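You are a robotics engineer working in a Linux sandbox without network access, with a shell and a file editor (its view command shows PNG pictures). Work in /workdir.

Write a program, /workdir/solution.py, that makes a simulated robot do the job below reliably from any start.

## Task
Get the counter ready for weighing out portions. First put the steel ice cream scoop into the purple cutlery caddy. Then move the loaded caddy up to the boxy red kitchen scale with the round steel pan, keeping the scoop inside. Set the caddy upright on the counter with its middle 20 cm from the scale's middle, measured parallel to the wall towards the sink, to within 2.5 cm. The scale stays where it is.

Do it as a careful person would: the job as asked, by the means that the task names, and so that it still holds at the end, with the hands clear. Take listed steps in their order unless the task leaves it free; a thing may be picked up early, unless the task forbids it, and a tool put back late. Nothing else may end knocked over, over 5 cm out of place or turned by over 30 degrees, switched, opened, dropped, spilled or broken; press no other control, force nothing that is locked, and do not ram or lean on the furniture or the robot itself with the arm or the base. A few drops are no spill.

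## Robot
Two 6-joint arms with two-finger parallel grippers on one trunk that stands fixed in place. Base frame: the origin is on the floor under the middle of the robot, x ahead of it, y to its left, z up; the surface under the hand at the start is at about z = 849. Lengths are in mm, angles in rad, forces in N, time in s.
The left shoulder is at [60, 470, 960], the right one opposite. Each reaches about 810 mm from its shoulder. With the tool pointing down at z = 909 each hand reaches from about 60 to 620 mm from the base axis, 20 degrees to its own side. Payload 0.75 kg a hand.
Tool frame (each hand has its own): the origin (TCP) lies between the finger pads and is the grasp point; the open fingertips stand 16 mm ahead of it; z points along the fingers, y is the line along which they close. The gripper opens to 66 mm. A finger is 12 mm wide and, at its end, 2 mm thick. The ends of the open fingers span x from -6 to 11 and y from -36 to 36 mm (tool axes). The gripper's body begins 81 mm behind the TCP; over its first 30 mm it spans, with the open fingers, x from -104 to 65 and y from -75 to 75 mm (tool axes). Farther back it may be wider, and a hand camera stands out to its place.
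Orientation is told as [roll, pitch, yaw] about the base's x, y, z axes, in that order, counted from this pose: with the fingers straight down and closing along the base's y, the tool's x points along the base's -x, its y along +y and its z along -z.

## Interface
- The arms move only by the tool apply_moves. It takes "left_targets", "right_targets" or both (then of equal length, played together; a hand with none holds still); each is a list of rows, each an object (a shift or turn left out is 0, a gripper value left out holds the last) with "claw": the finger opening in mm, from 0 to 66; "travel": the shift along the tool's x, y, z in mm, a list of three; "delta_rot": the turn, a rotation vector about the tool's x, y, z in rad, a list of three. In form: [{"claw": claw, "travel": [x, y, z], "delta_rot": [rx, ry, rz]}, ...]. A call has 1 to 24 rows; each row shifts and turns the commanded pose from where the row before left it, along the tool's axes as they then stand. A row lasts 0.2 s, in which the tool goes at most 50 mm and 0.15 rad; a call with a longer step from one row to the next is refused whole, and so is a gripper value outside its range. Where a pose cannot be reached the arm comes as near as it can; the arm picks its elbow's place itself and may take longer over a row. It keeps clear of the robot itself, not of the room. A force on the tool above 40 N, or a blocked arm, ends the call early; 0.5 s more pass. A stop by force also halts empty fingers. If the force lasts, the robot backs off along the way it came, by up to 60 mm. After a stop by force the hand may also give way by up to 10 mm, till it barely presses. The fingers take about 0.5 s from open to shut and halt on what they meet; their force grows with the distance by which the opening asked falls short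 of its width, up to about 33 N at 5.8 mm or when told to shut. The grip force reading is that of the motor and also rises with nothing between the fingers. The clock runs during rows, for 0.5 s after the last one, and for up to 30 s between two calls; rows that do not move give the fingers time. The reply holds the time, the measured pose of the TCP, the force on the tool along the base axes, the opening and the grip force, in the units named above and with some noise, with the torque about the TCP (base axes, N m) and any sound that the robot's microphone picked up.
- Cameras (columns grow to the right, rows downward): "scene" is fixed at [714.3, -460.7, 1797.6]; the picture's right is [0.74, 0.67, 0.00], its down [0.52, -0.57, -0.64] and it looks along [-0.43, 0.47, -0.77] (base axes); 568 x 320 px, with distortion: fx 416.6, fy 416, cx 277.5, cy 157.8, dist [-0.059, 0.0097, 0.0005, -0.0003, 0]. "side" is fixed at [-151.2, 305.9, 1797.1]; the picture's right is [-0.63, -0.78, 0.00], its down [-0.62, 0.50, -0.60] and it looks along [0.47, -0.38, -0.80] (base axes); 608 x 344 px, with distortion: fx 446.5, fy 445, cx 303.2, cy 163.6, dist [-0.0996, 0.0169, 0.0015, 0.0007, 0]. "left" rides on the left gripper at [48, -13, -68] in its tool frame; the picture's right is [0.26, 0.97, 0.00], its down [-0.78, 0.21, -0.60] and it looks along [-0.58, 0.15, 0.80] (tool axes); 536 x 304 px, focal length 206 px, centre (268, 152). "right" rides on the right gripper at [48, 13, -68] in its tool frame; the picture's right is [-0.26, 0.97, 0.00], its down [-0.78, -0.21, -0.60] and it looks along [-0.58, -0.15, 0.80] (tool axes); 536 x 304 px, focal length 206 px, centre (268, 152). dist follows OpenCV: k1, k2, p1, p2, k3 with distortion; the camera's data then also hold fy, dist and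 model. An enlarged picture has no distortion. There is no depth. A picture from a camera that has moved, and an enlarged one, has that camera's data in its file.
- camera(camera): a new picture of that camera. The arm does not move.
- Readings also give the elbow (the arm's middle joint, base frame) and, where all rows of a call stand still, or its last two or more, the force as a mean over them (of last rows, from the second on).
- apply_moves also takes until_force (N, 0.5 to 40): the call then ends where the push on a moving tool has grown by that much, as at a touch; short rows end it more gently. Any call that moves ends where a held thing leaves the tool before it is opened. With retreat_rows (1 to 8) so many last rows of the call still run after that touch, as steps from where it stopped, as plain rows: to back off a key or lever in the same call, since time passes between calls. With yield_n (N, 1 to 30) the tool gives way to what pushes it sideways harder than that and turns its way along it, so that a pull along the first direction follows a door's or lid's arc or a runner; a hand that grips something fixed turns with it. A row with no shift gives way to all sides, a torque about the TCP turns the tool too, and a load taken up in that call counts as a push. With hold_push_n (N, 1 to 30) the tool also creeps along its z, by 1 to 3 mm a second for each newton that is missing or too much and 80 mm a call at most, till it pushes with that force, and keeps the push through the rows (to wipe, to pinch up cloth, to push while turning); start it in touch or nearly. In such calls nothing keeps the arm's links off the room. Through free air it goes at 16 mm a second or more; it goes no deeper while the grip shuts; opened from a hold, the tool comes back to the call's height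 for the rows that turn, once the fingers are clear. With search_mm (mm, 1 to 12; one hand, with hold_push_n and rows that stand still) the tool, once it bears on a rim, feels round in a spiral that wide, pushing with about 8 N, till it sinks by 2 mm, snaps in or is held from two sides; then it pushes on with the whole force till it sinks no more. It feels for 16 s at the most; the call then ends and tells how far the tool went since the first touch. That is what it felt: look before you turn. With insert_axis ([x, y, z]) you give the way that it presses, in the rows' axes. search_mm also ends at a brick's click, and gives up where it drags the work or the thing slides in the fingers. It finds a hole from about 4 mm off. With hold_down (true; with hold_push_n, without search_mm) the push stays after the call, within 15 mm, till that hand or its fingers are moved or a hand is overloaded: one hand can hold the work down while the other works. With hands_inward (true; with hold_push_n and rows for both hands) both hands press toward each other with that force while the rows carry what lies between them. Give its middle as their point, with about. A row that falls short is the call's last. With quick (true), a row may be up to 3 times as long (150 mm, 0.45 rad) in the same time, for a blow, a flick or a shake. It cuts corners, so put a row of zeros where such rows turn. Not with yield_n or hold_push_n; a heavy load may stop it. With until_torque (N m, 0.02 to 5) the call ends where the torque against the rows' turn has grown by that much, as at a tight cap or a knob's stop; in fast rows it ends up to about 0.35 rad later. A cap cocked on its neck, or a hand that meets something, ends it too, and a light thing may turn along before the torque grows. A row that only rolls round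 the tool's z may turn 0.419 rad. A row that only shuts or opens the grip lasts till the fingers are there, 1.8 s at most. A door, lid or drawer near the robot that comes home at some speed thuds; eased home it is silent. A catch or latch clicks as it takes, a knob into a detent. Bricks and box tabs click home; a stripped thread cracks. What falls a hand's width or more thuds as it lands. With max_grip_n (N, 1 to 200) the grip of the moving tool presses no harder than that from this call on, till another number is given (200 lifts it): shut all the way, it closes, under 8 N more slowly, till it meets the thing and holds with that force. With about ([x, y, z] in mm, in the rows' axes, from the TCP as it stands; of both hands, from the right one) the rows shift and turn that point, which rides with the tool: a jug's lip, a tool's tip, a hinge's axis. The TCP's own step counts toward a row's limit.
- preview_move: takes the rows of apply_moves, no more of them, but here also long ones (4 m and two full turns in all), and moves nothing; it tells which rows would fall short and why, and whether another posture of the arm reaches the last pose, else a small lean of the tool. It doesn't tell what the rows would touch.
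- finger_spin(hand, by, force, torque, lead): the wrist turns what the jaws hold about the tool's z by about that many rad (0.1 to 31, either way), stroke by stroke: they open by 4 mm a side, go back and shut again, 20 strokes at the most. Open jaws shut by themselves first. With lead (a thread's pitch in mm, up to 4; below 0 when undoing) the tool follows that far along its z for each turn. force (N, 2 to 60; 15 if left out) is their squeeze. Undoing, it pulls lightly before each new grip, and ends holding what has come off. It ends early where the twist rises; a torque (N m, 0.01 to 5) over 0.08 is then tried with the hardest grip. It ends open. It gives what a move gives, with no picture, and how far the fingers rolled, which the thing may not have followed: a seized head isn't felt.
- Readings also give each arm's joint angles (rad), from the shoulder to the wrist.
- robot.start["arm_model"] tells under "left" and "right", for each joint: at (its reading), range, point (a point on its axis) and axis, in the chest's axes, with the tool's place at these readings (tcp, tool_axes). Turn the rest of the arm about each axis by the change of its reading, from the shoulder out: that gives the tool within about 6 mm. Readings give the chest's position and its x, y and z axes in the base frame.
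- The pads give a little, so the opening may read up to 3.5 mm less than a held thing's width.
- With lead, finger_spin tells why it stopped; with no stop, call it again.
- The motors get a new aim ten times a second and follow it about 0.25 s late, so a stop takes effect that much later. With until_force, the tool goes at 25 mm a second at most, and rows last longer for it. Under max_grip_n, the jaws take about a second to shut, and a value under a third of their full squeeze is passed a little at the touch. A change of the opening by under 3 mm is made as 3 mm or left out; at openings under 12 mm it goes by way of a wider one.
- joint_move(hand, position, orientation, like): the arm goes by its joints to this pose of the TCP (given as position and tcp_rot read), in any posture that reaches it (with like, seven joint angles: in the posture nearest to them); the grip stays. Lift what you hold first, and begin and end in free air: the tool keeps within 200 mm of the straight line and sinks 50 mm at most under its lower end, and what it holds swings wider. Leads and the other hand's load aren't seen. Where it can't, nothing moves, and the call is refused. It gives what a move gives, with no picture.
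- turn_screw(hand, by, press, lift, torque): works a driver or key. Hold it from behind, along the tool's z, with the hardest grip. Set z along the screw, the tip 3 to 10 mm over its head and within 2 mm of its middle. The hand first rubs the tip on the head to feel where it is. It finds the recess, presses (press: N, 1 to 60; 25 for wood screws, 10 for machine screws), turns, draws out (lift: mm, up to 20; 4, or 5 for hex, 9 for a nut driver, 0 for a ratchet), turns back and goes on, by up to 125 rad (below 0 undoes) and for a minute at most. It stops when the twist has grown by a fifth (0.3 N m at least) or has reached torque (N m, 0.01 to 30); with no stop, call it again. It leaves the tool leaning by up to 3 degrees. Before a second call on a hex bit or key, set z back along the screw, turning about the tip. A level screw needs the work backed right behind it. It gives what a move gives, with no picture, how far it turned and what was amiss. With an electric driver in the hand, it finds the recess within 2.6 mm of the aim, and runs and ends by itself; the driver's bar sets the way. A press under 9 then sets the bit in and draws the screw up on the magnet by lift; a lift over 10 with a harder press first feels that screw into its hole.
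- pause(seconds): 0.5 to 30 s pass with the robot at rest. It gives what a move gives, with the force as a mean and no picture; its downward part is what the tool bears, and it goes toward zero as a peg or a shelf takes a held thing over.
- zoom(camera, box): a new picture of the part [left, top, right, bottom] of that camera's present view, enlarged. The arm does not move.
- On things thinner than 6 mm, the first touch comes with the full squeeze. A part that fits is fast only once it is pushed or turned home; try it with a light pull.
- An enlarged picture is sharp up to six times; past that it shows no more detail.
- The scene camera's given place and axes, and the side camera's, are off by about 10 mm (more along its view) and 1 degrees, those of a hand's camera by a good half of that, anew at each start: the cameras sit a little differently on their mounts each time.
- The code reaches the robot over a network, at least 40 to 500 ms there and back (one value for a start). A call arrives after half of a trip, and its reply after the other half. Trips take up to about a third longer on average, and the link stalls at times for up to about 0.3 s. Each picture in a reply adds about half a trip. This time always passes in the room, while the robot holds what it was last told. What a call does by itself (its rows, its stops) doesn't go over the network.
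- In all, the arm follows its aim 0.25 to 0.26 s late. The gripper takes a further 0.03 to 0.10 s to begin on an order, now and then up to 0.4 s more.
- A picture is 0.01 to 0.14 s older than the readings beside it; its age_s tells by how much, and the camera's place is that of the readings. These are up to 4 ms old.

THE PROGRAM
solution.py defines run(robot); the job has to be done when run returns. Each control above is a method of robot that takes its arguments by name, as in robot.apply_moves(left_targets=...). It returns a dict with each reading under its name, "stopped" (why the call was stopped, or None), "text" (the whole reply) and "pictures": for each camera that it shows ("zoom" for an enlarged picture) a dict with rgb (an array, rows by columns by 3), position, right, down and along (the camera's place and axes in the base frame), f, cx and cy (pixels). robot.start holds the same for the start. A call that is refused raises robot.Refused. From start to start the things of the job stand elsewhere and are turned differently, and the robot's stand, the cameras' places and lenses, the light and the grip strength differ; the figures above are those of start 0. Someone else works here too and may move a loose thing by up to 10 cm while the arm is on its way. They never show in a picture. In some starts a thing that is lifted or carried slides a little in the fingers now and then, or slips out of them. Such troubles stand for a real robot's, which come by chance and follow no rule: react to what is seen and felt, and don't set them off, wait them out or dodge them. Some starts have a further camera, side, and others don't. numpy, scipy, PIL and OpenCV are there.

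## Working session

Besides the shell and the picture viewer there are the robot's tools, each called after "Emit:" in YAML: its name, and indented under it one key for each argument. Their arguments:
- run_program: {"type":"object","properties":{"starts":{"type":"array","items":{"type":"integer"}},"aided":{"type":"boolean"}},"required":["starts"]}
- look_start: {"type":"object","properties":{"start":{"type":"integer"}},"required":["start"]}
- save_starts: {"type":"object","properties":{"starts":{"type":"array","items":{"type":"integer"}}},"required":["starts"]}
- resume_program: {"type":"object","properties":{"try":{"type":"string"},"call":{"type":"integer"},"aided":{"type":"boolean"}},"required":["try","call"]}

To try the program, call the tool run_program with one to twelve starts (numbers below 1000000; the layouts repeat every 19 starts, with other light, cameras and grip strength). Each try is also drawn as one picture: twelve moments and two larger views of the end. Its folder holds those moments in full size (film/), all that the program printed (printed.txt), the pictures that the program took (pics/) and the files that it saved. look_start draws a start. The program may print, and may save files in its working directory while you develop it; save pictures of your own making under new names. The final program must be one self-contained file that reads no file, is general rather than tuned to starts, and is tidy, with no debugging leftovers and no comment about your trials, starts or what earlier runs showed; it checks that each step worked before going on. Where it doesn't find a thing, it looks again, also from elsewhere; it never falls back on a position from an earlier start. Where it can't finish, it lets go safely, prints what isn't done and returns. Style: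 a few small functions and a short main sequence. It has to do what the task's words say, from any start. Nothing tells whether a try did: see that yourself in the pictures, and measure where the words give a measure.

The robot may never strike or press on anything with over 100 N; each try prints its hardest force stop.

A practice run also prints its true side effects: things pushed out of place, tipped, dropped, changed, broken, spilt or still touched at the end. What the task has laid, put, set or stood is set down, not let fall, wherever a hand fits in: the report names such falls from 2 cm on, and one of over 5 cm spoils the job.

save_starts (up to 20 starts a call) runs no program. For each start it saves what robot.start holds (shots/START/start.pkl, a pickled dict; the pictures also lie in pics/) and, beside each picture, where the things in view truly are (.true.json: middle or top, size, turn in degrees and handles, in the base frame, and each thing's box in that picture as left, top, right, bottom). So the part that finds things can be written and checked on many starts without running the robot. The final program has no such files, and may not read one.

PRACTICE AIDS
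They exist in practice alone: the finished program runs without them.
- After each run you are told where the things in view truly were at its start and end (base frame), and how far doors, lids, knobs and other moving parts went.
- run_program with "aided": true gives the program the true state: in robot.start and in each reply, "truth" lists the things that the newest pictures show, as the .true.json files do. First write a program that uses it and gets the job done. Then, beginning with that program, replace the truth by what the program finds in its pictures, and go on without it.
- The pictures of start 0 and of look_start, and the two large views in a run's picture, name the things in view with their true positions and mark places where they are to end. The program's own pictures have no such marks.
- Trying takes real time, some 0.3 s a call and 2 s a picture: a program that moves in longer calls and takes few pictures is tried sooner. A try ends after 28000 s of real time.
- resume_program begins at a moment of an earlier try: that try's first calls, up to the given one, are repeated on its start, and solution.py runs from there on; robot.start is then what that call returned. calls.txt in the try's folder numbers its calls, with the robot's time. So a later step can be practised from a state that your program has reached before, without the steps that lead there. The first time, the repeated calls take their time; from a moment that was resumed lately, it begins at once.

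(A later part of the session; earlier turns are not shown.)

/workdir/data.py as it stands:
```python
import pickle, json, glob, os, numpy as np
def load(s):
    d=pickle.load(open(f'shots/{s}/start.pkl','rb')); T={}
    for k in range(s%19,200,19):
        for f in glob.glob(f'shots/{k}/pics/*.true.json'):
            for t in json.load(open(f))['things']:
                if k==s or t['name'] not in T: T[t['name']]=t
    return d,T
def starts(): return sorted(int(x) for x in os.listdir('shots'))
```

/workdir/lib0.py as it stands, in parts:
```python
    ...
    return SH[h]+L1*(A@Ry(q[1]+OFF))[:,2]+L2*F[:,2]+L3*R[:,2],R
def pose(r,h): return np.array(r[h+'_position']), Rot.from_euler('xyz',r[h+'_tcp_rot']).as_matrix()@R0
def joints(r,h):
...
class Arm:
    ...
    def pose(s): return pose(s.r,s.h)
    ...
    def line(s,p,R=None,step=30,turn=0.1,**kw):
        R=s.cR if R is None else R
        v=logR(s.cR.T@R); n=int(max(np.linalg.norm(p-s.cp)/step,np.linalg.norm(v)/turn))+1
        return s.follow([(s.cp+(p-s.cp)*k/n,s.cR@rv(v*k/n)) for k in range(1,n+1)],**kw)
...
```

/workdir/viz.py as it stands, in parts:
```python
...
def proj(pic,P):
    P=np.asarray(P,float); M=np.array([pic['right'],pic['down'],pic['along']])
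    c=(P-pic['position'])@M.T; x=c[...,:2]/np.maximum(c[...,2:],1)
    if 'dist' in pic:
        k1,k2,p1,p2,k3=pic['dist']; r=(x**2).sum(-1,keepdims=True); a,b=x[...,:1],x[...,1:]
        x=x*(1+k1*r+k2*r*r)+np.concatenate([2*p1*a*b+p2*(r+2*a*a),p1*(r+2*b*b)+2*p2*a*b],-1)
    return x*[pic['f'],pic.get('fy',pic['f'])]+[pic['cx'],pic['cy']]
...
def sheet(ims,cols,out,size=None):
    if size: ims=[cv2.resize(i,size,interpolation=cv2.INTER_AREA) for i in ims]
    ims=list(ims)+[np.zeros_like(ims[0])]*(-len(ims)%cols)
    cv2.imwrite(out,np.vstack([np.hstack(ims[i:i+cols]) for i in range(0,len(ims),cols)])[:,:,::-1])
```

View /workdir/v/a.png

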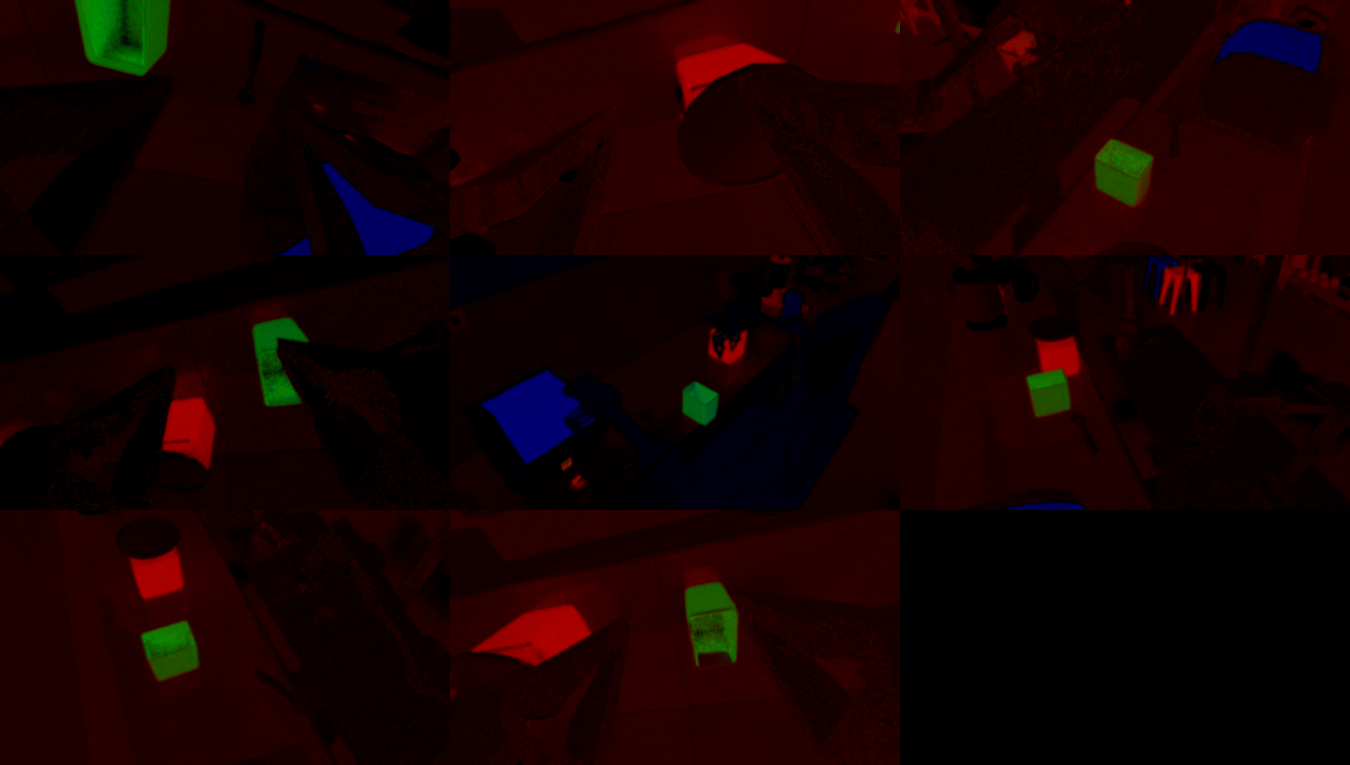

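```bash
cd /workdir; python3 - <<'E'
from data import *
from viz import *
E=[]
for s in starts():
    d,T=load(s)
    for c in('left','right'):
        im=d['pictures'][c]['rgb']
        E.append(im if c=='left' else im[:,::-1])
E=np.array(E,np.float32).mean(-1)
E/=np.median(E[:,120:200,230:300],axis=(1,2))[:,None,None]
a=np.percentile(E,90,axis=0); b=np.percentile(E,8,axis=0)
out=[]
for x in(a,b):
    im=cv2.cvtColor((x*150).clip(0,255).astype(np.uint8),cv2.COLOR_GRAY2RGB)
    for u in range(0,536,50): cv2.line(im,(u,0),(u,304),(0,90,0),1)
    for u in range(0,304,50): cv2.line(im,(0,u),(536,u),(0,90,0),1)
    out.append(im)
sheet(out,2,'v/a.png')
ims=[]
for s in range(0,38):
    d,T=load(s); pic=d['pictures']['scene']
    c=T['ice cream scoop']['centre']
    X,Y=np.meshgrid(np.arange(-150,150,2.)+c[0],np.arange(-150,150,2.)+c[1],indexing='ij')
    uv=(proj(pic,np.dstack([X,Y,X*0+862]))-0.5).astype(np.float32)
    im=cv2.remap(pic['rgb'],uv[...,0],uv[...,1],cv2.INTER_LINEAR); ims.append((im*1.5).clip(0,255).astype(np.uint8))
sheet(ims,10,'v/b.png')
E
```

```text
(no output)
```

View /workdir/v/a.png

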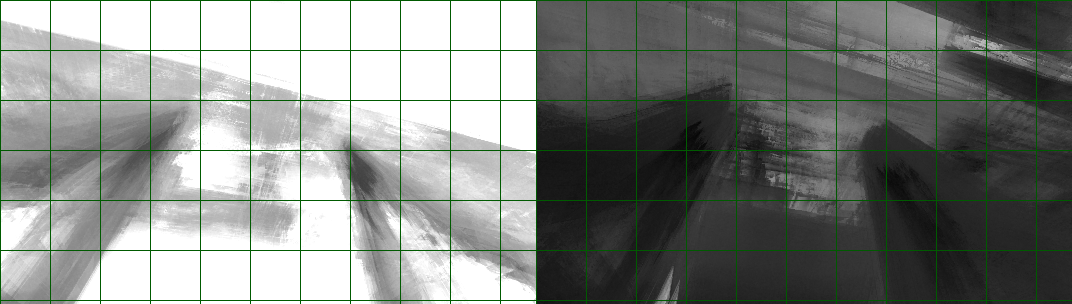

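View /workdir/v/b.png

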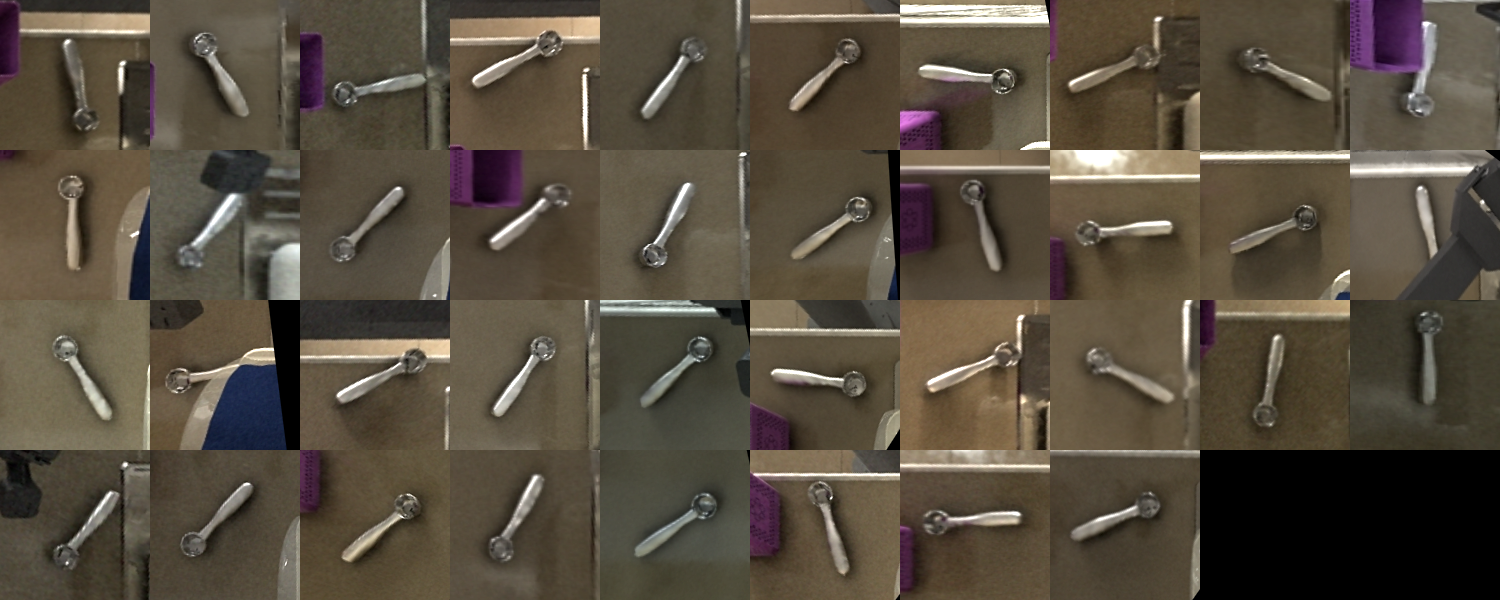

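```bash
cd /workdir; cat > see0.py <<'E'
import numpy as np, cv2
from scipy.optimize import least_squares
from scipy.spatial.transform import Rotation as Rot
def rv(v): return Rot.from_rotvec(v).as_matrix()
def project(pic, points):
    c = (points - pic["position"]) @ np.array([pic["right"], pic["down"], pic["along"]]).T
    u = np.clip(c[..., :2] / np.maximum(c[..., 2:], 1.0), -5, 5)
    if "dist" in pic:
        r2 = np.minimum((u * u).sum(-1, keepdims=True), 1.5)
        u = u * (1 + pic["dist"][0] * r2 + pic["dist"][1] * r2 * r2)
    return u * [pic["f"], pic.get("fy", pic["f"])] + [pic["cx"] - 0.5, pic["cy"] - 0.5]
def on_plane(pic, px, z):
    u=(np.asarray(px,float)+0.5-[pic["cx"],pic["cy"]])/pic["f"]
    ray=pic["along"]+u[0]*pic["right"]+u[1]*pic["down"]
    return pic["position"]+ray*(z-pic["position"][2])/min(ray[2],-1e-3)
FINGERS=[[(0,88),(215,70),(218,110),(135,304),(0,304)],[(325,135),(345,110),(536,175),(536,304),(350,304)]]
def clear_view(pic,name):
    m=np.zeros(pic['rgb'].shape[:2],np.uint8); m[2:-2,2:-2]=1
    if name in('left','right'):
        for P in FINGERS:
            P=(np.array(P,float)-[268,152])/205.7*[1 if name=='left' else -1,1]*pic['f']+[pic['cx'],pic['cy']]
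            cv2.fillPoly(m,[P.astype(np.int32)],0)
    return m>0
def tinted(pic,colour):
    r,g,b=cv2.GaussianBlur(pic['rgb'].astype(np.float32),(0,0),0.7).transpose(2,0,1)
    if colour=='purple': return (np.minimum(r,b)-g)/(np.maximum(r,b)+10)>0.17
    if colour=='red': return (r-np.maximum(g,b))/(r+10)>0.5
    return (b-np.maximum(r,g))/(b+10)>0.33
def outlines(pic,colour,name):
    m=cv2.morphologyEx(tinted(pic,colour).astype(np.uint8),cv2.MORPH_OPEN,np.ones((2,2),np.uint8),anchor=(-1,-1)) if 0 else tinted(pic,colour).astype(np.uint8)
    m=cv2.morphologyEx(m,cv2.MORPH_CLOSE,np.ones((3,3),np.uint8))
    ok=clear_view(pic,name); out=[]
    for c in sorted(cv2.findContours(m,cv2.RETR_EXTERNAL,cv2.CHAIN_APPROX_NONE)[0],key=cv2.contourArea)[::-1][:3]:
        if cv2.contourArea(c)<150: break
        p=c[:,0].astype(float)
        k=(outside(p,p)>-1.5-len(p)/400)&ok[c[:,0,1],c[:,0,0]]
        if k.sum()>20: out.append((p[k],p.mean(0),cv2.contourArea(c)))
    return out
def outside(px,model):
    h=model[cv2.convexHull(model.astype(np.float32),returnPoints=False)[:,0]]
    e=np.roll(h,-1,0)-h; n=np.c_[e[:,1],-e[:,0]]/np.maximum(np.hypot(*e.T),1e-9)[:,None]
    return (px@n.T-(h*n).sum(1)).max(1)
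def rounded(a,b,r,z):
    t=np.radians(np.arange(4)[:,None]*90+np.arange(0,91,22.5)).ravel(); m=np.radians(np.repeat(np.arange(4)*90+45,5))
    return np.c_[(a-r)*np.sign(np.cos(m))+r*np.cos(t),(b-r)*np.sign(np.sin(m))+r*np.sin(t),np.full(20,z)]
def placed(shape,pose): return shape@rv([0,0,pose[2]]).T+[pose[0],pose[1],0]
def skewed(pic,v):
    R=rv(v[:3]); piv=pic['position']+85*pic['along']
    return dict(pic,position=piv+R@(pic['position']-piv)+[0,0,v[3]],**{k:R@pic[k] for k in('right','down','along')})
def fit(pic,items,rs=0.035,zs=8):
    def res(v):
        cam=skewed(pic,v[:4]); out=[v[:3]/rs,v[3:4]/zs]
        for i,(shape,px,_) in enumerate(items):
            d=outside(px,project(cam,placed(shape,v[4+3*i:7+3*i])))+0.5
            out.append(np.sign(d)*np.sqrt(np.log1p(d*d))*np.sqrt(60/len(px)))
        return np.concatenate(out)
    v0=np.r_[np.zeros(4),np.ravel([g for _,_,g in items])]
    s=least_squares(res,v0,x_scale=[.01]*3+[3]+[3,3,.03]*len(items),max_nfev=40)
    return s.x,2*s.cost
E
cat > calib.py <<'E'
from data import *; from see0 import *
import sys
def caddy(p): return np.vstack([rounded(p[0],p[1],p[4],849),rounded(p[2],p[3],p[4],981)])
def scale(p): return np.vstack([rounded(p[0],p[1],p[4],849+p[5]),rounded(p[2],p[3],p[4],1005)])+[0,p[6],0]
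pics=[]
for s in starts():
    d,T=load(s)
    for n,pic in d['pictures'].items(): pics.append((s,n,pic,T))
for r in('003_start18','003_start7','003_start13'):
    L=pickle.load(open(f'runs/{r}/log.pkl','rb'))
    for e in L[2:]: pics.append((r,e['h'],e['pic'],L[-1]['T']))
def items(name,col,shape):
    out=[]
    for s,n,pic,T in pics:
        if name not in T: continue
        c=np.array(T[name]['centre']); u=project(pic,np.r_[c[:2],920])
        for px,m,a in outlines(pic,col,n):
            hull=cv2.contourArea(cv2.convexHull(project(pic,placed(shape,[c[0],c[1],0])).astype(np.float32)))
            if np.linalg.norm(m-u)<50 and a>hull*(.85 if col=='purple' else .55): out.append((s,n,pic,px,np.r_[c[:2],0])); break
    return out
if __name__=='__main__':
  for name,col,F,p in[('purple cutlery caddy','purple',caddy,np.array([62,41,67.5,45,12.])),('scale pan','red',scale,np.array([75,75,72,72,15,3,0.]))]:
    I=items(name,col,F(p)); print(name,len(I))
    for it in range(4):
        V=[fit(pic,[(F(p),px,g)],rs=.03 if n in('left','right') else .015) for s,n,pic,px,g in I]
        def res(q):
            return np.concatenate([(outside(px,project(skewed(pic,v[:4]),placed(F(q),v[4:])))+.5)/np.sqrt(len(px))*10 for (s,n,pic,px,g),(v,c) in zip(I,V)])
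        free=[0,1,2,3,4] if col=='purple' else [0,1,2,3,4,5]
        def full(z): q=p.copy(); q[free]=z; return q
        p=full(least_squares(lambda z:res(full(z)),p[free],loss='soft_l1',max_nfev=8).x); print(np.round(p,1),np.median([c for v,c in V]))
    for kind in(('scene','side'),('left',),('right',)):
        E=np.array([np.r_[np.degrees(v[:3]),v[3],v[4:6]-g[:2],np.degrees(v[6]),c] for (s,n,pic,px,g),(v,c) in zip(I,V) if n in kind])
        if len(E): print(kind,len(E),'mean',np.round(E.mean(0),1),'sd',np.round(E.std(0),1),'max',np.round(abs(E).max(0),1))
E
time python3 calib.py
```

```text
purple cutlery caddy 107
[62.7 41.  67.1 44.4  8.9] 20.74288920248886
[63.3 41.2 66.9 44.1  8. ] 16.757761523324685
[63.8 41.5 66.8 43.9  7.9] 15.402298448731425
[64.1 41.7 66.7 43.7  8.1] 14.523779644881074
('scene', 'side') 74 mean [ 0.2 -0.3  0.  -1.3  1.2 -2.  -0.1 15.7] sd [ 0.8  0.6  0.   7.8 11.4 18.9  1.1  6.1] max [ 2.   1.2  0.  25.5 33.1 56.8  4.1 40.4]
('left',) 5 mean [ -0.2  -0.3  -0.   -4.2 -10.2 -14.4  -8.5  36.1] sd [ 1.2  1.1  0.   8.  13.6 12.4 14.  45.3] max [  1.9   1.9   0.   18.6  36.1  39.   36.5 126.5]
('right',) 28 mean [ 0.7 -0.2  0.  -1.9 -3.  -3.7  1.1 22.6] sd [ 2.   1.6  0.   8.1 15.7 17.9 11.1 30.5] max [4.90e+00 5.10e+00 1.00e-01 1.72e+01 5.54e+01 6.20e+01 5.79e+01 1.79e+02]
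scale pan 39
[74.1 73.5 66.7 68.1  2.2  2.   0. ] 38.4437741115538
[73.7 72.8 65.6 66.9  0.2  1.6  0. ] 38.85815415794797
[73.5 72.4 65.2 66.4  0.1  1.5  0. ] 38.91946890118566
[73.3 72.1 64.9 66.   0.   1.5  0. ] 39.05833797127586
('scene', 'side') 24 mean [ 0.2  0.   0.  -0.4  0.1 -7.  -0.2 41. ] sd [ 0.3  0.7  0.   1.6 12.5 12.4  4.6 17.6] max [  0.9   1.4   0.    3.6  24.8  27.2  11.1 101.6]
('left',) 2 mean [  0.5  -1.2   0.   -0.2  -1.  -14.4  -6.2  18.4] sd [ 1.5  0.9  0.   0.1 11.   0.4  2.1  6.9] max [ 1.9  2.1  0.   0.2 12.  14.9  8.3 25.3]
('right',) 13 mean [ -0.7   0.5   0.    2.2   4.6 -12.1  -2.9  59.3] sd [ 2.3  1.4  0.   3.4 13.5 21.2  5.  33. ] max [  3.8   3.6   0.   11.6  28.   42.7  13.3 104.1]
real	0m15.126s
user	0m17.771s
sys	0m0.553s
```

```bash
cd /workdir; cat > t1.py <<'E'
from calib import *
from viz import sheet
def draw(pic,shape,v,px,k=3,half=75):
    P=project(skewed(pic,v[:4]),placed(shape,v[4:7])); c=P.mean(0)
    M=np.array([[k,0,half*k-k*c[0]],[0,k,half*k-k*c[1]]],float)
    im=cv2.warpAffine(pic['rgb'],M,(2*half*k,2*half*k),flags=cv2.INTER_CUBIC); im=(im*1.4).clip(0,255).astype(np.uint8)
    h=cv2.convexHull((P*k+M[:,2]).astype(np.float32))
    cv2.polylines(im,[(h*8).astype(np.int32)],True,(0,255,0),1,cv2.LINE_AA,3)
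    for p in px*k+M[:,2]: cv2.circle(im,(int(p[0]),int(p[1])),1,(255,255,0),-1)
    return im
if __name__=='__main__':
  ims=[]
  for name,col,shape in[('purple cutlery caddy','purple',caddy([64,41.7,67,44,9])),('scale pan','red',scale([75,75,70,70,15,3,0]))]:
    I=[i for i in items(name,col,shape) if i[1] in('left','right')]
    V=[fit(pic,[(shape,px,g)],rs=.03) for s,n,pic,px,g in I]
    o=np.argsort([-np.hypot(*(v[4:6]-i[4][:2])) for i,(v,c) in zip(I,V)])[:5]
    for j in o:
        s,n,pic,px,g=I[j]; v,c=V[j]; print(s,n,np.round(np.degrees(v[:3]),1),np.round(v[3]),np.round(v[4:6]-g[:2]),np.round(np.degrees(v[6])),round(c))
        ims.append(draw(pic,shape,v,px,2,80))
  sheet(ims,5,'v/a.png')
E
python3 t1.py
```

```text
25 left [ 1.8  3.1 -0. ] -35.0 [-102.  -32.] -90.0 35
33 right [-1.  -5.1  0.1] 14.0 [ 56. -62.] 58.0 179
24 right [ 3.6  1.9 -0. ] -10.0 [-23.  38.] -2.0 19
14 right [ 0.4  0.2 -0. ] -11.0 [-28. -25.] -5.0 16
5 right [-1.5  0.6 -0. ] 1.0 [-18.  23.] 2.0 32
003_start13 right [-1.   1.1 -0. ] 4.0 [ 30. -38.] -10.0 103
14 right [ 1.6 -1.   0. ] 3.0 [-22. -40.] -13.0 79
003_start18 left [-2.1 -0.1 -0. ] 2.0 [ 22. -32.] -8.0 26
003_start13 right [-0.8 -0.3  0. ] 4.0 [ 21. -31.] 2.0 88
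26 right [-0.3  1.6 -0. ] -5.0 [-35.   9.] -1.0 15
```

View /workdir/v/a.png

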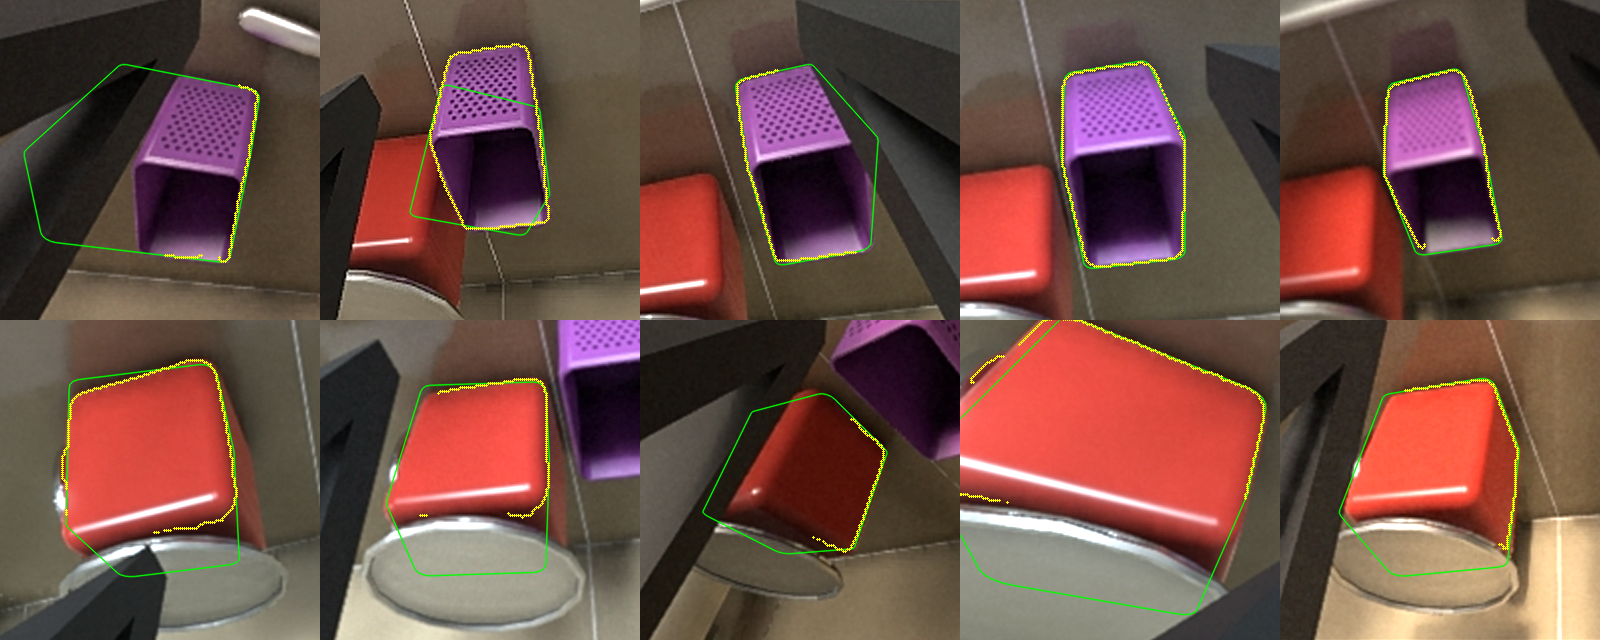

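```bash
cd /workdir; cat >> see0.py <<'E'
def room_lines(pic,name):
    grey=cv2.cvtColor(pic['rgb'],cv2.COLOR_RGB2GRAY).astype(np.float32)
    grey=(255*np.sqrt(np.minimum(grey/(2.5*np.median(grey)+1),1))).astype(np.uint8) if 0 else np.clip(100*np.sqrt(grey/np.median(grey))*1.5,0,255).astype(np.uint8)
    seg=cv2.createLineSegmentDetector(0,0.9,0.6,1.0).detect(grey)[0].reshape(-1,2,2).astype(float)
    ok=clear_view(pic,name); mid=seg.mean(1).round().astype(int).clip(0,np.array(ok.shape[::-1])-1)
    L=np.linalg.norm(seg[:,1]-seg[:,0],axis=1)
    k=(L>18)&ok[mid[:,1],mid[:,0]]
    return seg[k],L[k]
def level(pic,name,dbg=False):
    seg,L=room_lines(pic,name)
    u=(seg+0.5-[pic['cx'],pic['cy']])/pic['f']
    rays=np.concatenate([u,np.ones((len(u),2,1))],-1)@np.array([pic['right'],pic['down'],pic['along']])
    rays/=np.linalg.norm(rays,axis=-1,keepdims=True)
    mid=rays.sum(1); mid/=np.linalg.norm(mid,axis=1,keepdims=True)
    n=np.cross(rays[:,0],rays[:,1]); n/=np.linalg.norm(n,axis=1,keepdims=True)
    sig=np.hypot(0.003,0.4/L)
    def off(v):
        R=rv(v); return (np.abs(n@R.T)/np.sqrt(np.maximum(1-(mid@R.T)**2,.05)))
    w=np.minimum(L,120)/50
    def res(v,k):
        d=off(v).min(1)/(sig*k)
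        return np.r_[np.sqrt(4*w*d*d/(1+d*d/2)/2),v/0.035]
    best=None
    for v in np.vstack([np.zeros(3),np.eye(3)*.05,-np.eye(3)*.05]):
        for k in(3,1): s=least_squares(res,v,args=(k,),x_scale=.01,max_nfev=25); v=s.x
        if best is None or s.cost<best.cost: best=s
    v=best.x
    o=off(v); inl=o.min(1)<2*sig; ax=o.argmin(1)
    J=np.cross(n@rv(v).T,np.eye(3)[ax])[inl]/sig[inl,None]
    cov=np.linalg.inv(J.T@J/2+np.eye(3)/.035**2)
    if dbg: return v,cov,seg,inl,ax
    return v,cov
E
cat > t2.py <<'E'
from calib import *
from viz import sheet
import time
sh=caddy([64,41.7,67,44,9]); ims=[]; E=[]; V=[]
t=time.time()
for s,n,pic,T in pics:
    if n not in('left','right'): continue
    v,cov,seg,inl,ax=level(pic,n,True); V.append(np.r_[np.degrees(v),np.degrees(np.sqrt(np.diag(cov)))])
    if s in(14,24,25) :
        im=pic['rgb'].copy()
        for g,i,a in zip(seg,inl,ax): cv2.line(im,*[tuple(map(int,p)) for p in g],[(255,0,0),(0,255,0),(0,120,255)][a] if i else (255,255,0),1)
        ims.append(im)
    if isinstance(s,str): print(s,n,np.round(V[-1],1))
print(time.time()-t); V=np.array(V); print(V.mean(0).round(1),V.std(0).round(1),abs(V).max(0).round(1))
for s,n,pic,px,g in items('purple cutlery caddy','purple',sh):
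    if n not in('left','right') or len(px)<130: continue
    v,cov=level(pic,n)
    a,c=fit(pic,[(sh,px,g)],rs=1e-4); g2=a[4:]
    b,c2=fit(skewed(pic,np.r_[v,0]),[(sh,px,g)],rs=.005)
    E.append(np.r_[a[4:6]-g[:2],b[4:6]-g[:2],b[3],np.degrees(b[6]),c2])
E=np.array(E); print(len(E),E.mean(0).round(1),E.std(0).round(1),abs(E).max(0).round(1))
sheet(ims,3,'v/a.png')
E
python3 t2.py
```

```text
003_start18 left [-2.2  3.3  0.8  0.3  0.3  0.1]
003_start18 left [-1.4  2.8  0.5  0.2  0.4  0.2]
003_start18 left [-2.2  2.4  1.   0.3  0.3  0.1]
003_start18 left [-2.8  1.6  1.   0.3  1.1  0.2]
003_start18 left [-2.2  3.1  1.3  0.3  0.2  0.1]
003_start18 right [-1.9 -0.6  1.4  0.3  0.4  0.1]
003_start18 right [-1.6 -0.5  1.4  0.3  0.6  0.2]
003_start18 right [-1.4  0.1  1.1  0.4  0.3  0.2]
003_start18 right [-1.3  0.4  1.   0.2  0.5  0.2]
003_start18 right [-1.6 -0.4  1.8  0.2  0.5  0.3]
003_start7 left [ 1.  -0.3  2.   0.4  0.3  0.1]
003_start7 left [ 1.1 -0.4  2.4  0.2  0.4  0.2]
003_start7 left [ 2.  -0.7  1.7  0.3  0.4  0.1]
003_start7 left [ 1.8 -0.5  1.7  0.3  1.   0.2]
003_start7 left [0.8 0.5 1.  0.3 0.5 0.2]
003_start7 right [-3.2  0.1  1.2  0.2  0.3  0.1]
003_start7 right [-3.  -1.1  1.5  0.3  0.4  0.2]
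003_start7 right [-3.3 -0.5  0.3  0.2  0.3  0.2]
003_start7 right [-3.6  1.3  0.3  0.2  0.6  0.2]
003_start13 left [-1.   2.7 -0.7  0.3  0.3  0.2]
003_start13 right [3.2 1.7 2.9 0.2 0.3 0.1]
003_start13 right [4.2 1.2 2.3 0.2 0.5 0.1]
003_start13 right [3.9 0.9 2.  0.2 0.2 0.1]
003_start13 right [2.7 2.1 2.  0.2 0.3 0.1]
003_start13 right [1.4 3.1 2.  0.2 0.2 0.1]
003_start13 right [2.8 0.5 2.6 0.2 0.7 0.2]
003_start13 right [1.6 0.2 1.5 0.2 0.9 0.3]
003_start13 right [2.2 3.2 2.9 0.2 0.5 0.2]
8.022600650787354
[0.2 0.  0.9 0.3 0.3 0.1] [2.3 1.8 2.1 0.1 0.2 0. ] [6.2 5.4 5.2 0.5 1.1 0.3]
31 [-4.1 -6.5 -4.7 -2.1 -3.   0.4 15.7] [13.  16.8  5.9  5.4  6.9  0.7  4.5] [30.6 44.7 19.6 12.9 17.2  1.9 32. ]
```

View /workdir/v/a.png

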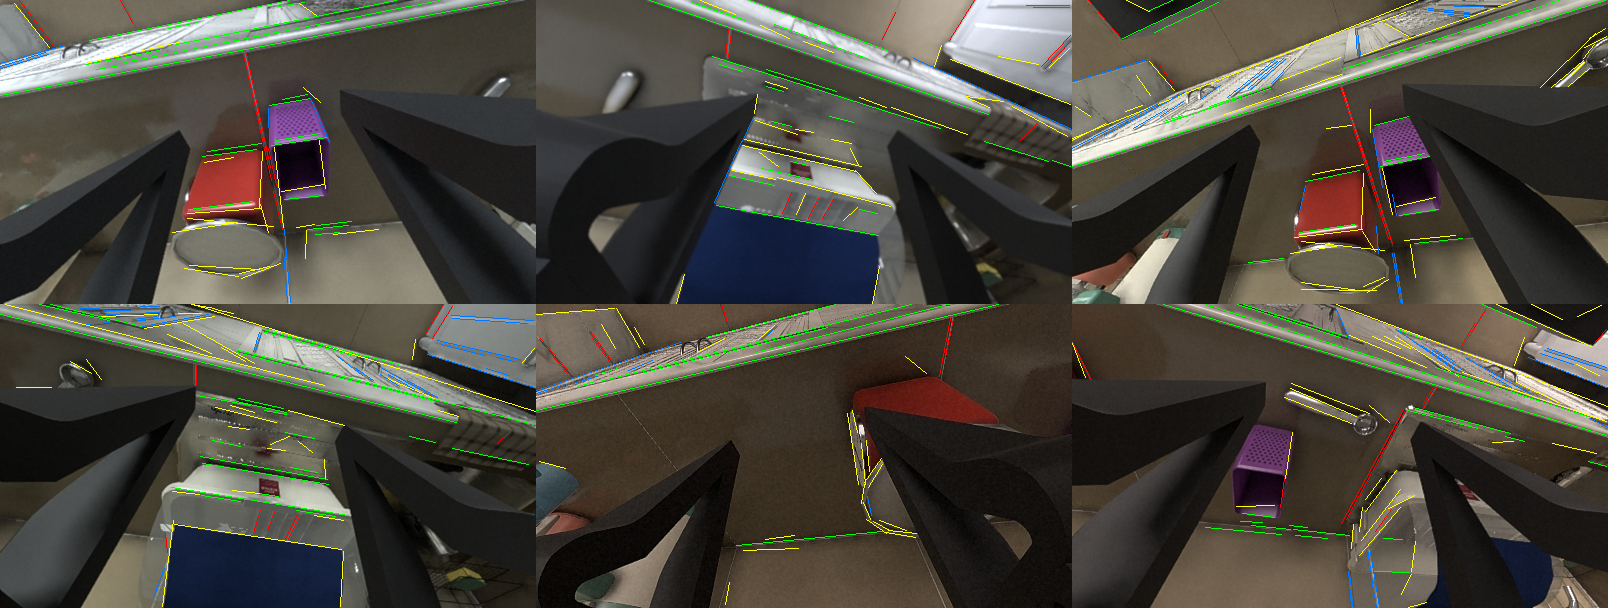

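```bash
cd /workdir; cat > t3.py <<'E'
from calib import *
from viz import sheet
# mean appearance of the scoop, aligned by truth + local search
def top(pic,c,yaw,res=1.5):
    a,b=np.meshgrid(np.arange(-130,130,res),np.arange(-55,55,res))
    P=np.dstack([c[0]+a*np.cos(yaw)-b*np.sin(yaw),c[1]+a*np.sin(yaw)+b*np.cos(yaw),a*0+862])
    uv=project(pic,P).astype(np.float32); return cv2.remap(pic['rgb'],uv[...,0],uv[...,1],cv2.INTER_LINEAR)
ims=[]
for s,n,pic,T in pics:
    if isinstance(s,str) and n=='left' and len(ims)<12:
        S=T['ice cream scoop']; cam=skewed(pic,np.r_[level(pic,n)[0],0])
        im=top(cam,S['centre'],np.radians(S['yaw']),0.7).copy()
        for a in(-95,-60,0,47,95): cv2.line(im,(int((a+130)/.7),0),(int((a+130)/.7),12),(0,255,0),1)
        for b in(-24,-13,0,13,24): cv2.line(im,(0,int((b+55)/.7)),(20,int((b+55)/.7)),(0,255,0),1)
        ims.append(im)
sheet(ims,4,'v/a.png')
# counter edge
for s in range(19):
    d,T=load(s); out=[]
    for n in('left','right'):
        pic=d['pictures'][n]; cam=skewed(pic,np.r_[level(pic,n)[0],0]); xs=np.arange(150,700,4.)
        X,Y=np.meshgrid(xs,np.arange(-600,500,10.),indexing='ij'); uv=project(cam,np.dstack([X,Y,X*0+850])).astype(np.float32)
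        g=cv2.remap(np.where(clear_view(pic,n),pic['rgb'].mean(-1),np.nan).astype(np.float32),uv[...,0],uv[...,1],cv2.INTER_NEAREST,borderValue=np.nan)
        import warnings; warnings.simplefilter('ignore')
        lv=np.nanmedian(g,1); b=lv>1.7*np.nanmedian(lv[xs>430])
        out.append(xs[b&(xs<430)].max() if (b&(xs<430)).any() else None)
    print(s,out,T.get('drainer cover',{}).get('centre'),T.get('tiled counter',{}).get('top'))
E
python3 t3.py
```

```text
0 [np.float64(254.0), np.float64(250.0)] None [540.0, -500.0, 850.0]
1 [np.float64(266.0), np.float64(242.0)] None [540.0, -500.0, 850.0]
2 [np.float64(302.0), np.float64(302.0)] [589.0, 528.0, 1071.0] None
3 [np.float64(262.0), np.float64(254.0)] [539.0, 478.0, 1071.0] None
4 [np.float64(362.0), np.float64(362.0)] [639.0, 478.0, 1071.0] None
5 [np.float64(358.0), np.float64(358.0)] [639.0, 528.0, 1071.0] [640.0, -550.0, 850.0]
6 [np.float64(306.0), np.float64(306.0)] None [590.0, -550.0, 850.0]
7 [np.float64(306.0), np.float64(310.0)] None None
8 [np.float64(358.0), np.float64(362.0)] [639.0, 528.0, 1071.0] None
9 [None, np.float64(258.0)] [539.0, 528.0, 1071.0] None
10 [None, np.float64(262.0)] [539.0, 478.0, 1071.0] None
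11 [None, np.float64(322.0)] [589.0, 528.0, 1071.0] [590.0, -550.0, 850.0]
12 [np.float64(366.0), np.float64(370.0)] None [640.0, -550.0, 850.0]
13 [np.float64(294.0), np.float64(322.0)] [589.0, 528.0, 1071.0] None
14 [np.float64(306.0), np.float64(306.0)] [589.0, 528.0, 1071.0] None
15 [np.float64(282.0), np.float64(314.0)] [589.0, 528.0, 1071.0] [590.0, -550.0, 850.0]
16 [np.float64(354.0), np.float64(362.0)] [639.0, 528.0, 1071.0] None
17 [np.float64(306.0), np.float64(330.0)] [589.0, 528.0, 1071.0] [590.0, -550.0, 850.0]
18 [np.float64(306.0), np.float64(310.0)] None None
```

View /workdir/v/a.png

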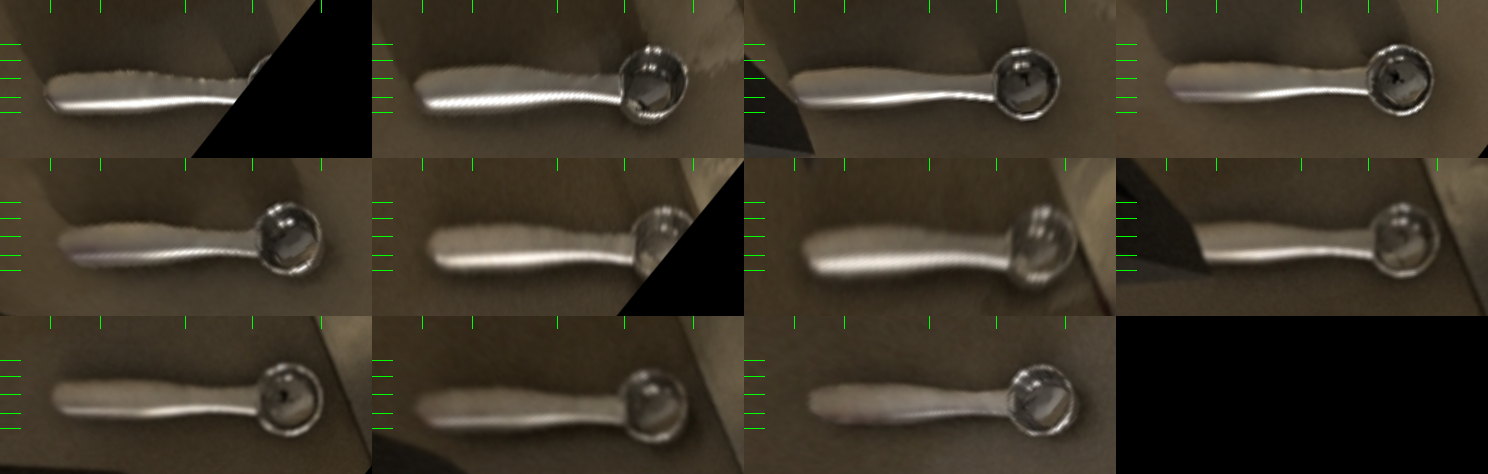

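```bash
cd /workdir; cat >> see0.py <<'E'
def top_view(pic,ok,xs,ys,z):
    X,Y=np.meshgrid(xs,ys,indexing='ij'); uv=project(pic,np.dstack([X,Y,np.full_like(X,z)])).astype(np.float32)
    return cv2.remap(pic['rgb'],uv,None,cv2.INTER_LINEAR), cv2.remap(ok.astype(np.uint8),uv,None,cv2.INTER_NEAREST)>0
def scoop_stencil(yaw,res):
    g=np.arange(-120,120.1,res); x,y=np.meshgrid(g,g,indexing='ij')
    a,b=x*np.cos(yaw)+y*np.sin(yaw),y*np.cos(yaw)-x*np.sin(yaw)
    s=np.clip(a,-84,50)
    handle=np.hypot(a-s,b)-np.interp(s,[-84,-45,-15,15,50],[11,14,12,8.5,8]); bowl=np.hypot(a-71,b)-24
    d=np.minimum(handle,bowl); inside=d<0; ring=(d>3)&(d<17)
    return (inside/inside.sum()-ring/ring.sum()).astype(np.float32)
def steel_map(pic,ok,xs,ys,res):
    rgb,seen=top_view(pic,ok,xs,ys,862)
    k=int(90/res)|1
    fill=np.where(seen[...,None],rgb,np.median(rgb[seen],axis=0).astype(np.uint8))
    rel=np.log((cv2.GaussianBlur(rgb.astype(np.float32),(0,0),1.2/res)+8)/(cv2.medianBlur(fill,k)+8.))
    lift=rel[...,2]+0.7*(rel[...,2]-rel[...,0])
    g=rel.mean(-1).astype(np.float32)
    kk=np.ones((int(6/res)|1,)*2,np.uint8)
    busy=cv2.morphologyEx(g,cv2.MORPH_GRADIENT,kk)
    busy=cv2.erode(cv2.morphologyEx(busy,cv2.MORPH_CLOSE,np.ones((int(10/res)|1,)*2,np.uint8)),kk)
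    fg=np.clip(np.maximum(lift/0.35,busy/0.45),0,1)
    return ((fg-0.45)*seen).astype(np.float32),seen
def match_scoop(pic,ok,lo,hi,yaws,res):
    xs,ys=np.arange(lo[0]-120,hi[0]+120,res),np.arange(lo[1]-120,hi[1]+120,res)
    m,seen=steel_map(pic,ok,xs,ys,res)
    best=(-1,)
    for yaw in yaws:
        st=scoop_stencil(yaw,res); sc=cv2.matchTemplate(m,st,cv2.TM_CCORR)
        i,j=np.unravel_index(sc.argmax(),sc.shape)
        if sc[i,j]>best[0]: best=(sc[i,j],np.array([xs[i]+120,ys[j]+120,yaw]),(np.abs(st)*seen[i:i+len(st),j:j+len(st)]).sum()/2)
    return best+(m,)
E
cat > t4.py <<'E'
from calib import *
from viz import sheet
import time
OX={0:0,1:0,2:50,3:0,4:100,5:100,6:50,7:50,8:100,9:0,10:0,11:50,12:100,13:50,14:50,15:50,16:100,17:50,18:50}
rows=[];ims=[];t=time.time()
for s,n,pic,T in pics:
    S=T['ice cream scoop']; ox=OX[(s if isinstance(s,int) else int(s.split('start')[1]))%19]
    cam=skewed(pic,np.r_[level(pic,n)[0],0]) if n in('left','right') else pic
    ok=clear_view(pic,n)&~cv2.dilate((tinted(pic,'purple')|tinted(pic,'red')|tinted(pic,'blue')).astype(np.uint8),np.ones((5,5),np.uint8)).astype(bool)
    sc,p,vis,m=match_scoop(cam,ok,(280+ox,-450),(740+ox,320),np.radians(np.arange(0,360,6)),3.)
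    e=np.hypot(*(p[:2]-S['centre'][:2])); dy=(np.degrees(p[2])-S['yaw']+180)%360-180
    rows.append((sc,e,dy,vis,s,n))
    if n=='scene' and len(ims)<0: ims.append(cv2.cvtColor(((m+.45)*255).astype(np.uint8),cv2.COLOR_GRAY2RGB))
print(time.time()-t,len(rows))
good=[r for r in rows if r[1]<50 and abs(r[2])<15]; bad=[r for r in rows if r not in good]
print('good',len(good),np.percentile([r[0] for r in good],[0,5,10,25,50,90]).round(2))
print('bad',len(bad),[(round(float(r[0]),2),round(r[1]),round(r[2]),r[4],r[5]) for r in sorted(bad,key=lambda r:-r[0])[:12]])
for s in starts():
    b=max([r for r in rows if r[4]==s and r[5]!='side'],key=lambda r:r[0]); print((s,b[5],round(float(b[0]),2),round(b[1]),round(b[2])),end=' ')
E
python3 t4.py
```

```text
25.471044063568115 180
good 104 [0.3  0.36 0.47 0.54 0.6  0.69]
bad 76 [(0.48, 37, -179, 19, 'scene'), (0.48, 1, 177, 11, 'side'), (0.48, 303, 44, 17, 'side'), (0.47, 589, -77, 25, 'right'), (0.46, 237, -107, 21, 'scene'), (0.45, 792, -143, 0, 'right'), (0.44, 232, -17, 21, 'side'), (0.43, 509, -124, 17, 'right'), (0.39, 656, -66, 14, 'right'), (0.38, 627, -35, '003_start18', 'right'), (0.38, 20, 173, 9, 'left'), (0.37, 540, -120, 14, 'side')]
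(0, 'left', 0.66, 6, 1) (1, 'left', 0.7, 4, -2) (2, 'scene', 0.59, 24, 1) (3, 'left', 0.57, 4, -3) (4, 'scene', 0.68, 11, -1) (5, 'scene', 0.62, 1, -2) (6, 'scene', 0.69, 16, 1) (7, 'scene', 0.58, 27, 2) (8, 'scene', 0.58, 25, -3) (9, 'scene', 0.51, 11, -1) (10, 'scene', 0.61, 6, -1) (11, 'scene', 0.58, 27, -3) (12, 'left', 0.64, 11, 1) (13, 'scene', 0.59, 16, 2) (14, 'scene', 0.65, 11, 0) (15, 'scene', 0.66, 14, 1) (16, 'scene', 0.59, 17, 2) (17, 'scene', 0.72, 8, 2) (18, 'scene', 0.74, 12, 1) (19, 'left', 0.68, 8, 1) (20, 'left', 0.68, 8, -2) (21, 'scene', 0.46, 237, -107) (22, 'scene', 0.47, 19, 3) (23, 'scene', 0.7, 10, -1) (24, 'scene', 0.68, 5, -2) (25, 'scene', 0.68, 16, 1) (26, 'left', 0.61, 10, 2) (27, 'scene', 0.68, 10, -3) (28, 'scene', 0.64, 13, -1) (29, 'scene', 0.58, 35, -1) (30, 'scene', 0.48, 28, -3) (31, 'left', 0.64, 8, 1) (32, 'scene', 0.59, 13, 2) (33, 'scene', 0.65, 23, 0) (34, 'scene', 0.71, 1, 1) (35, 'scene', 0.53, 16, 2) (36, 'scene', 0.63, 12, 2) (37, 'scene', 0.61, 24, 1) 
```

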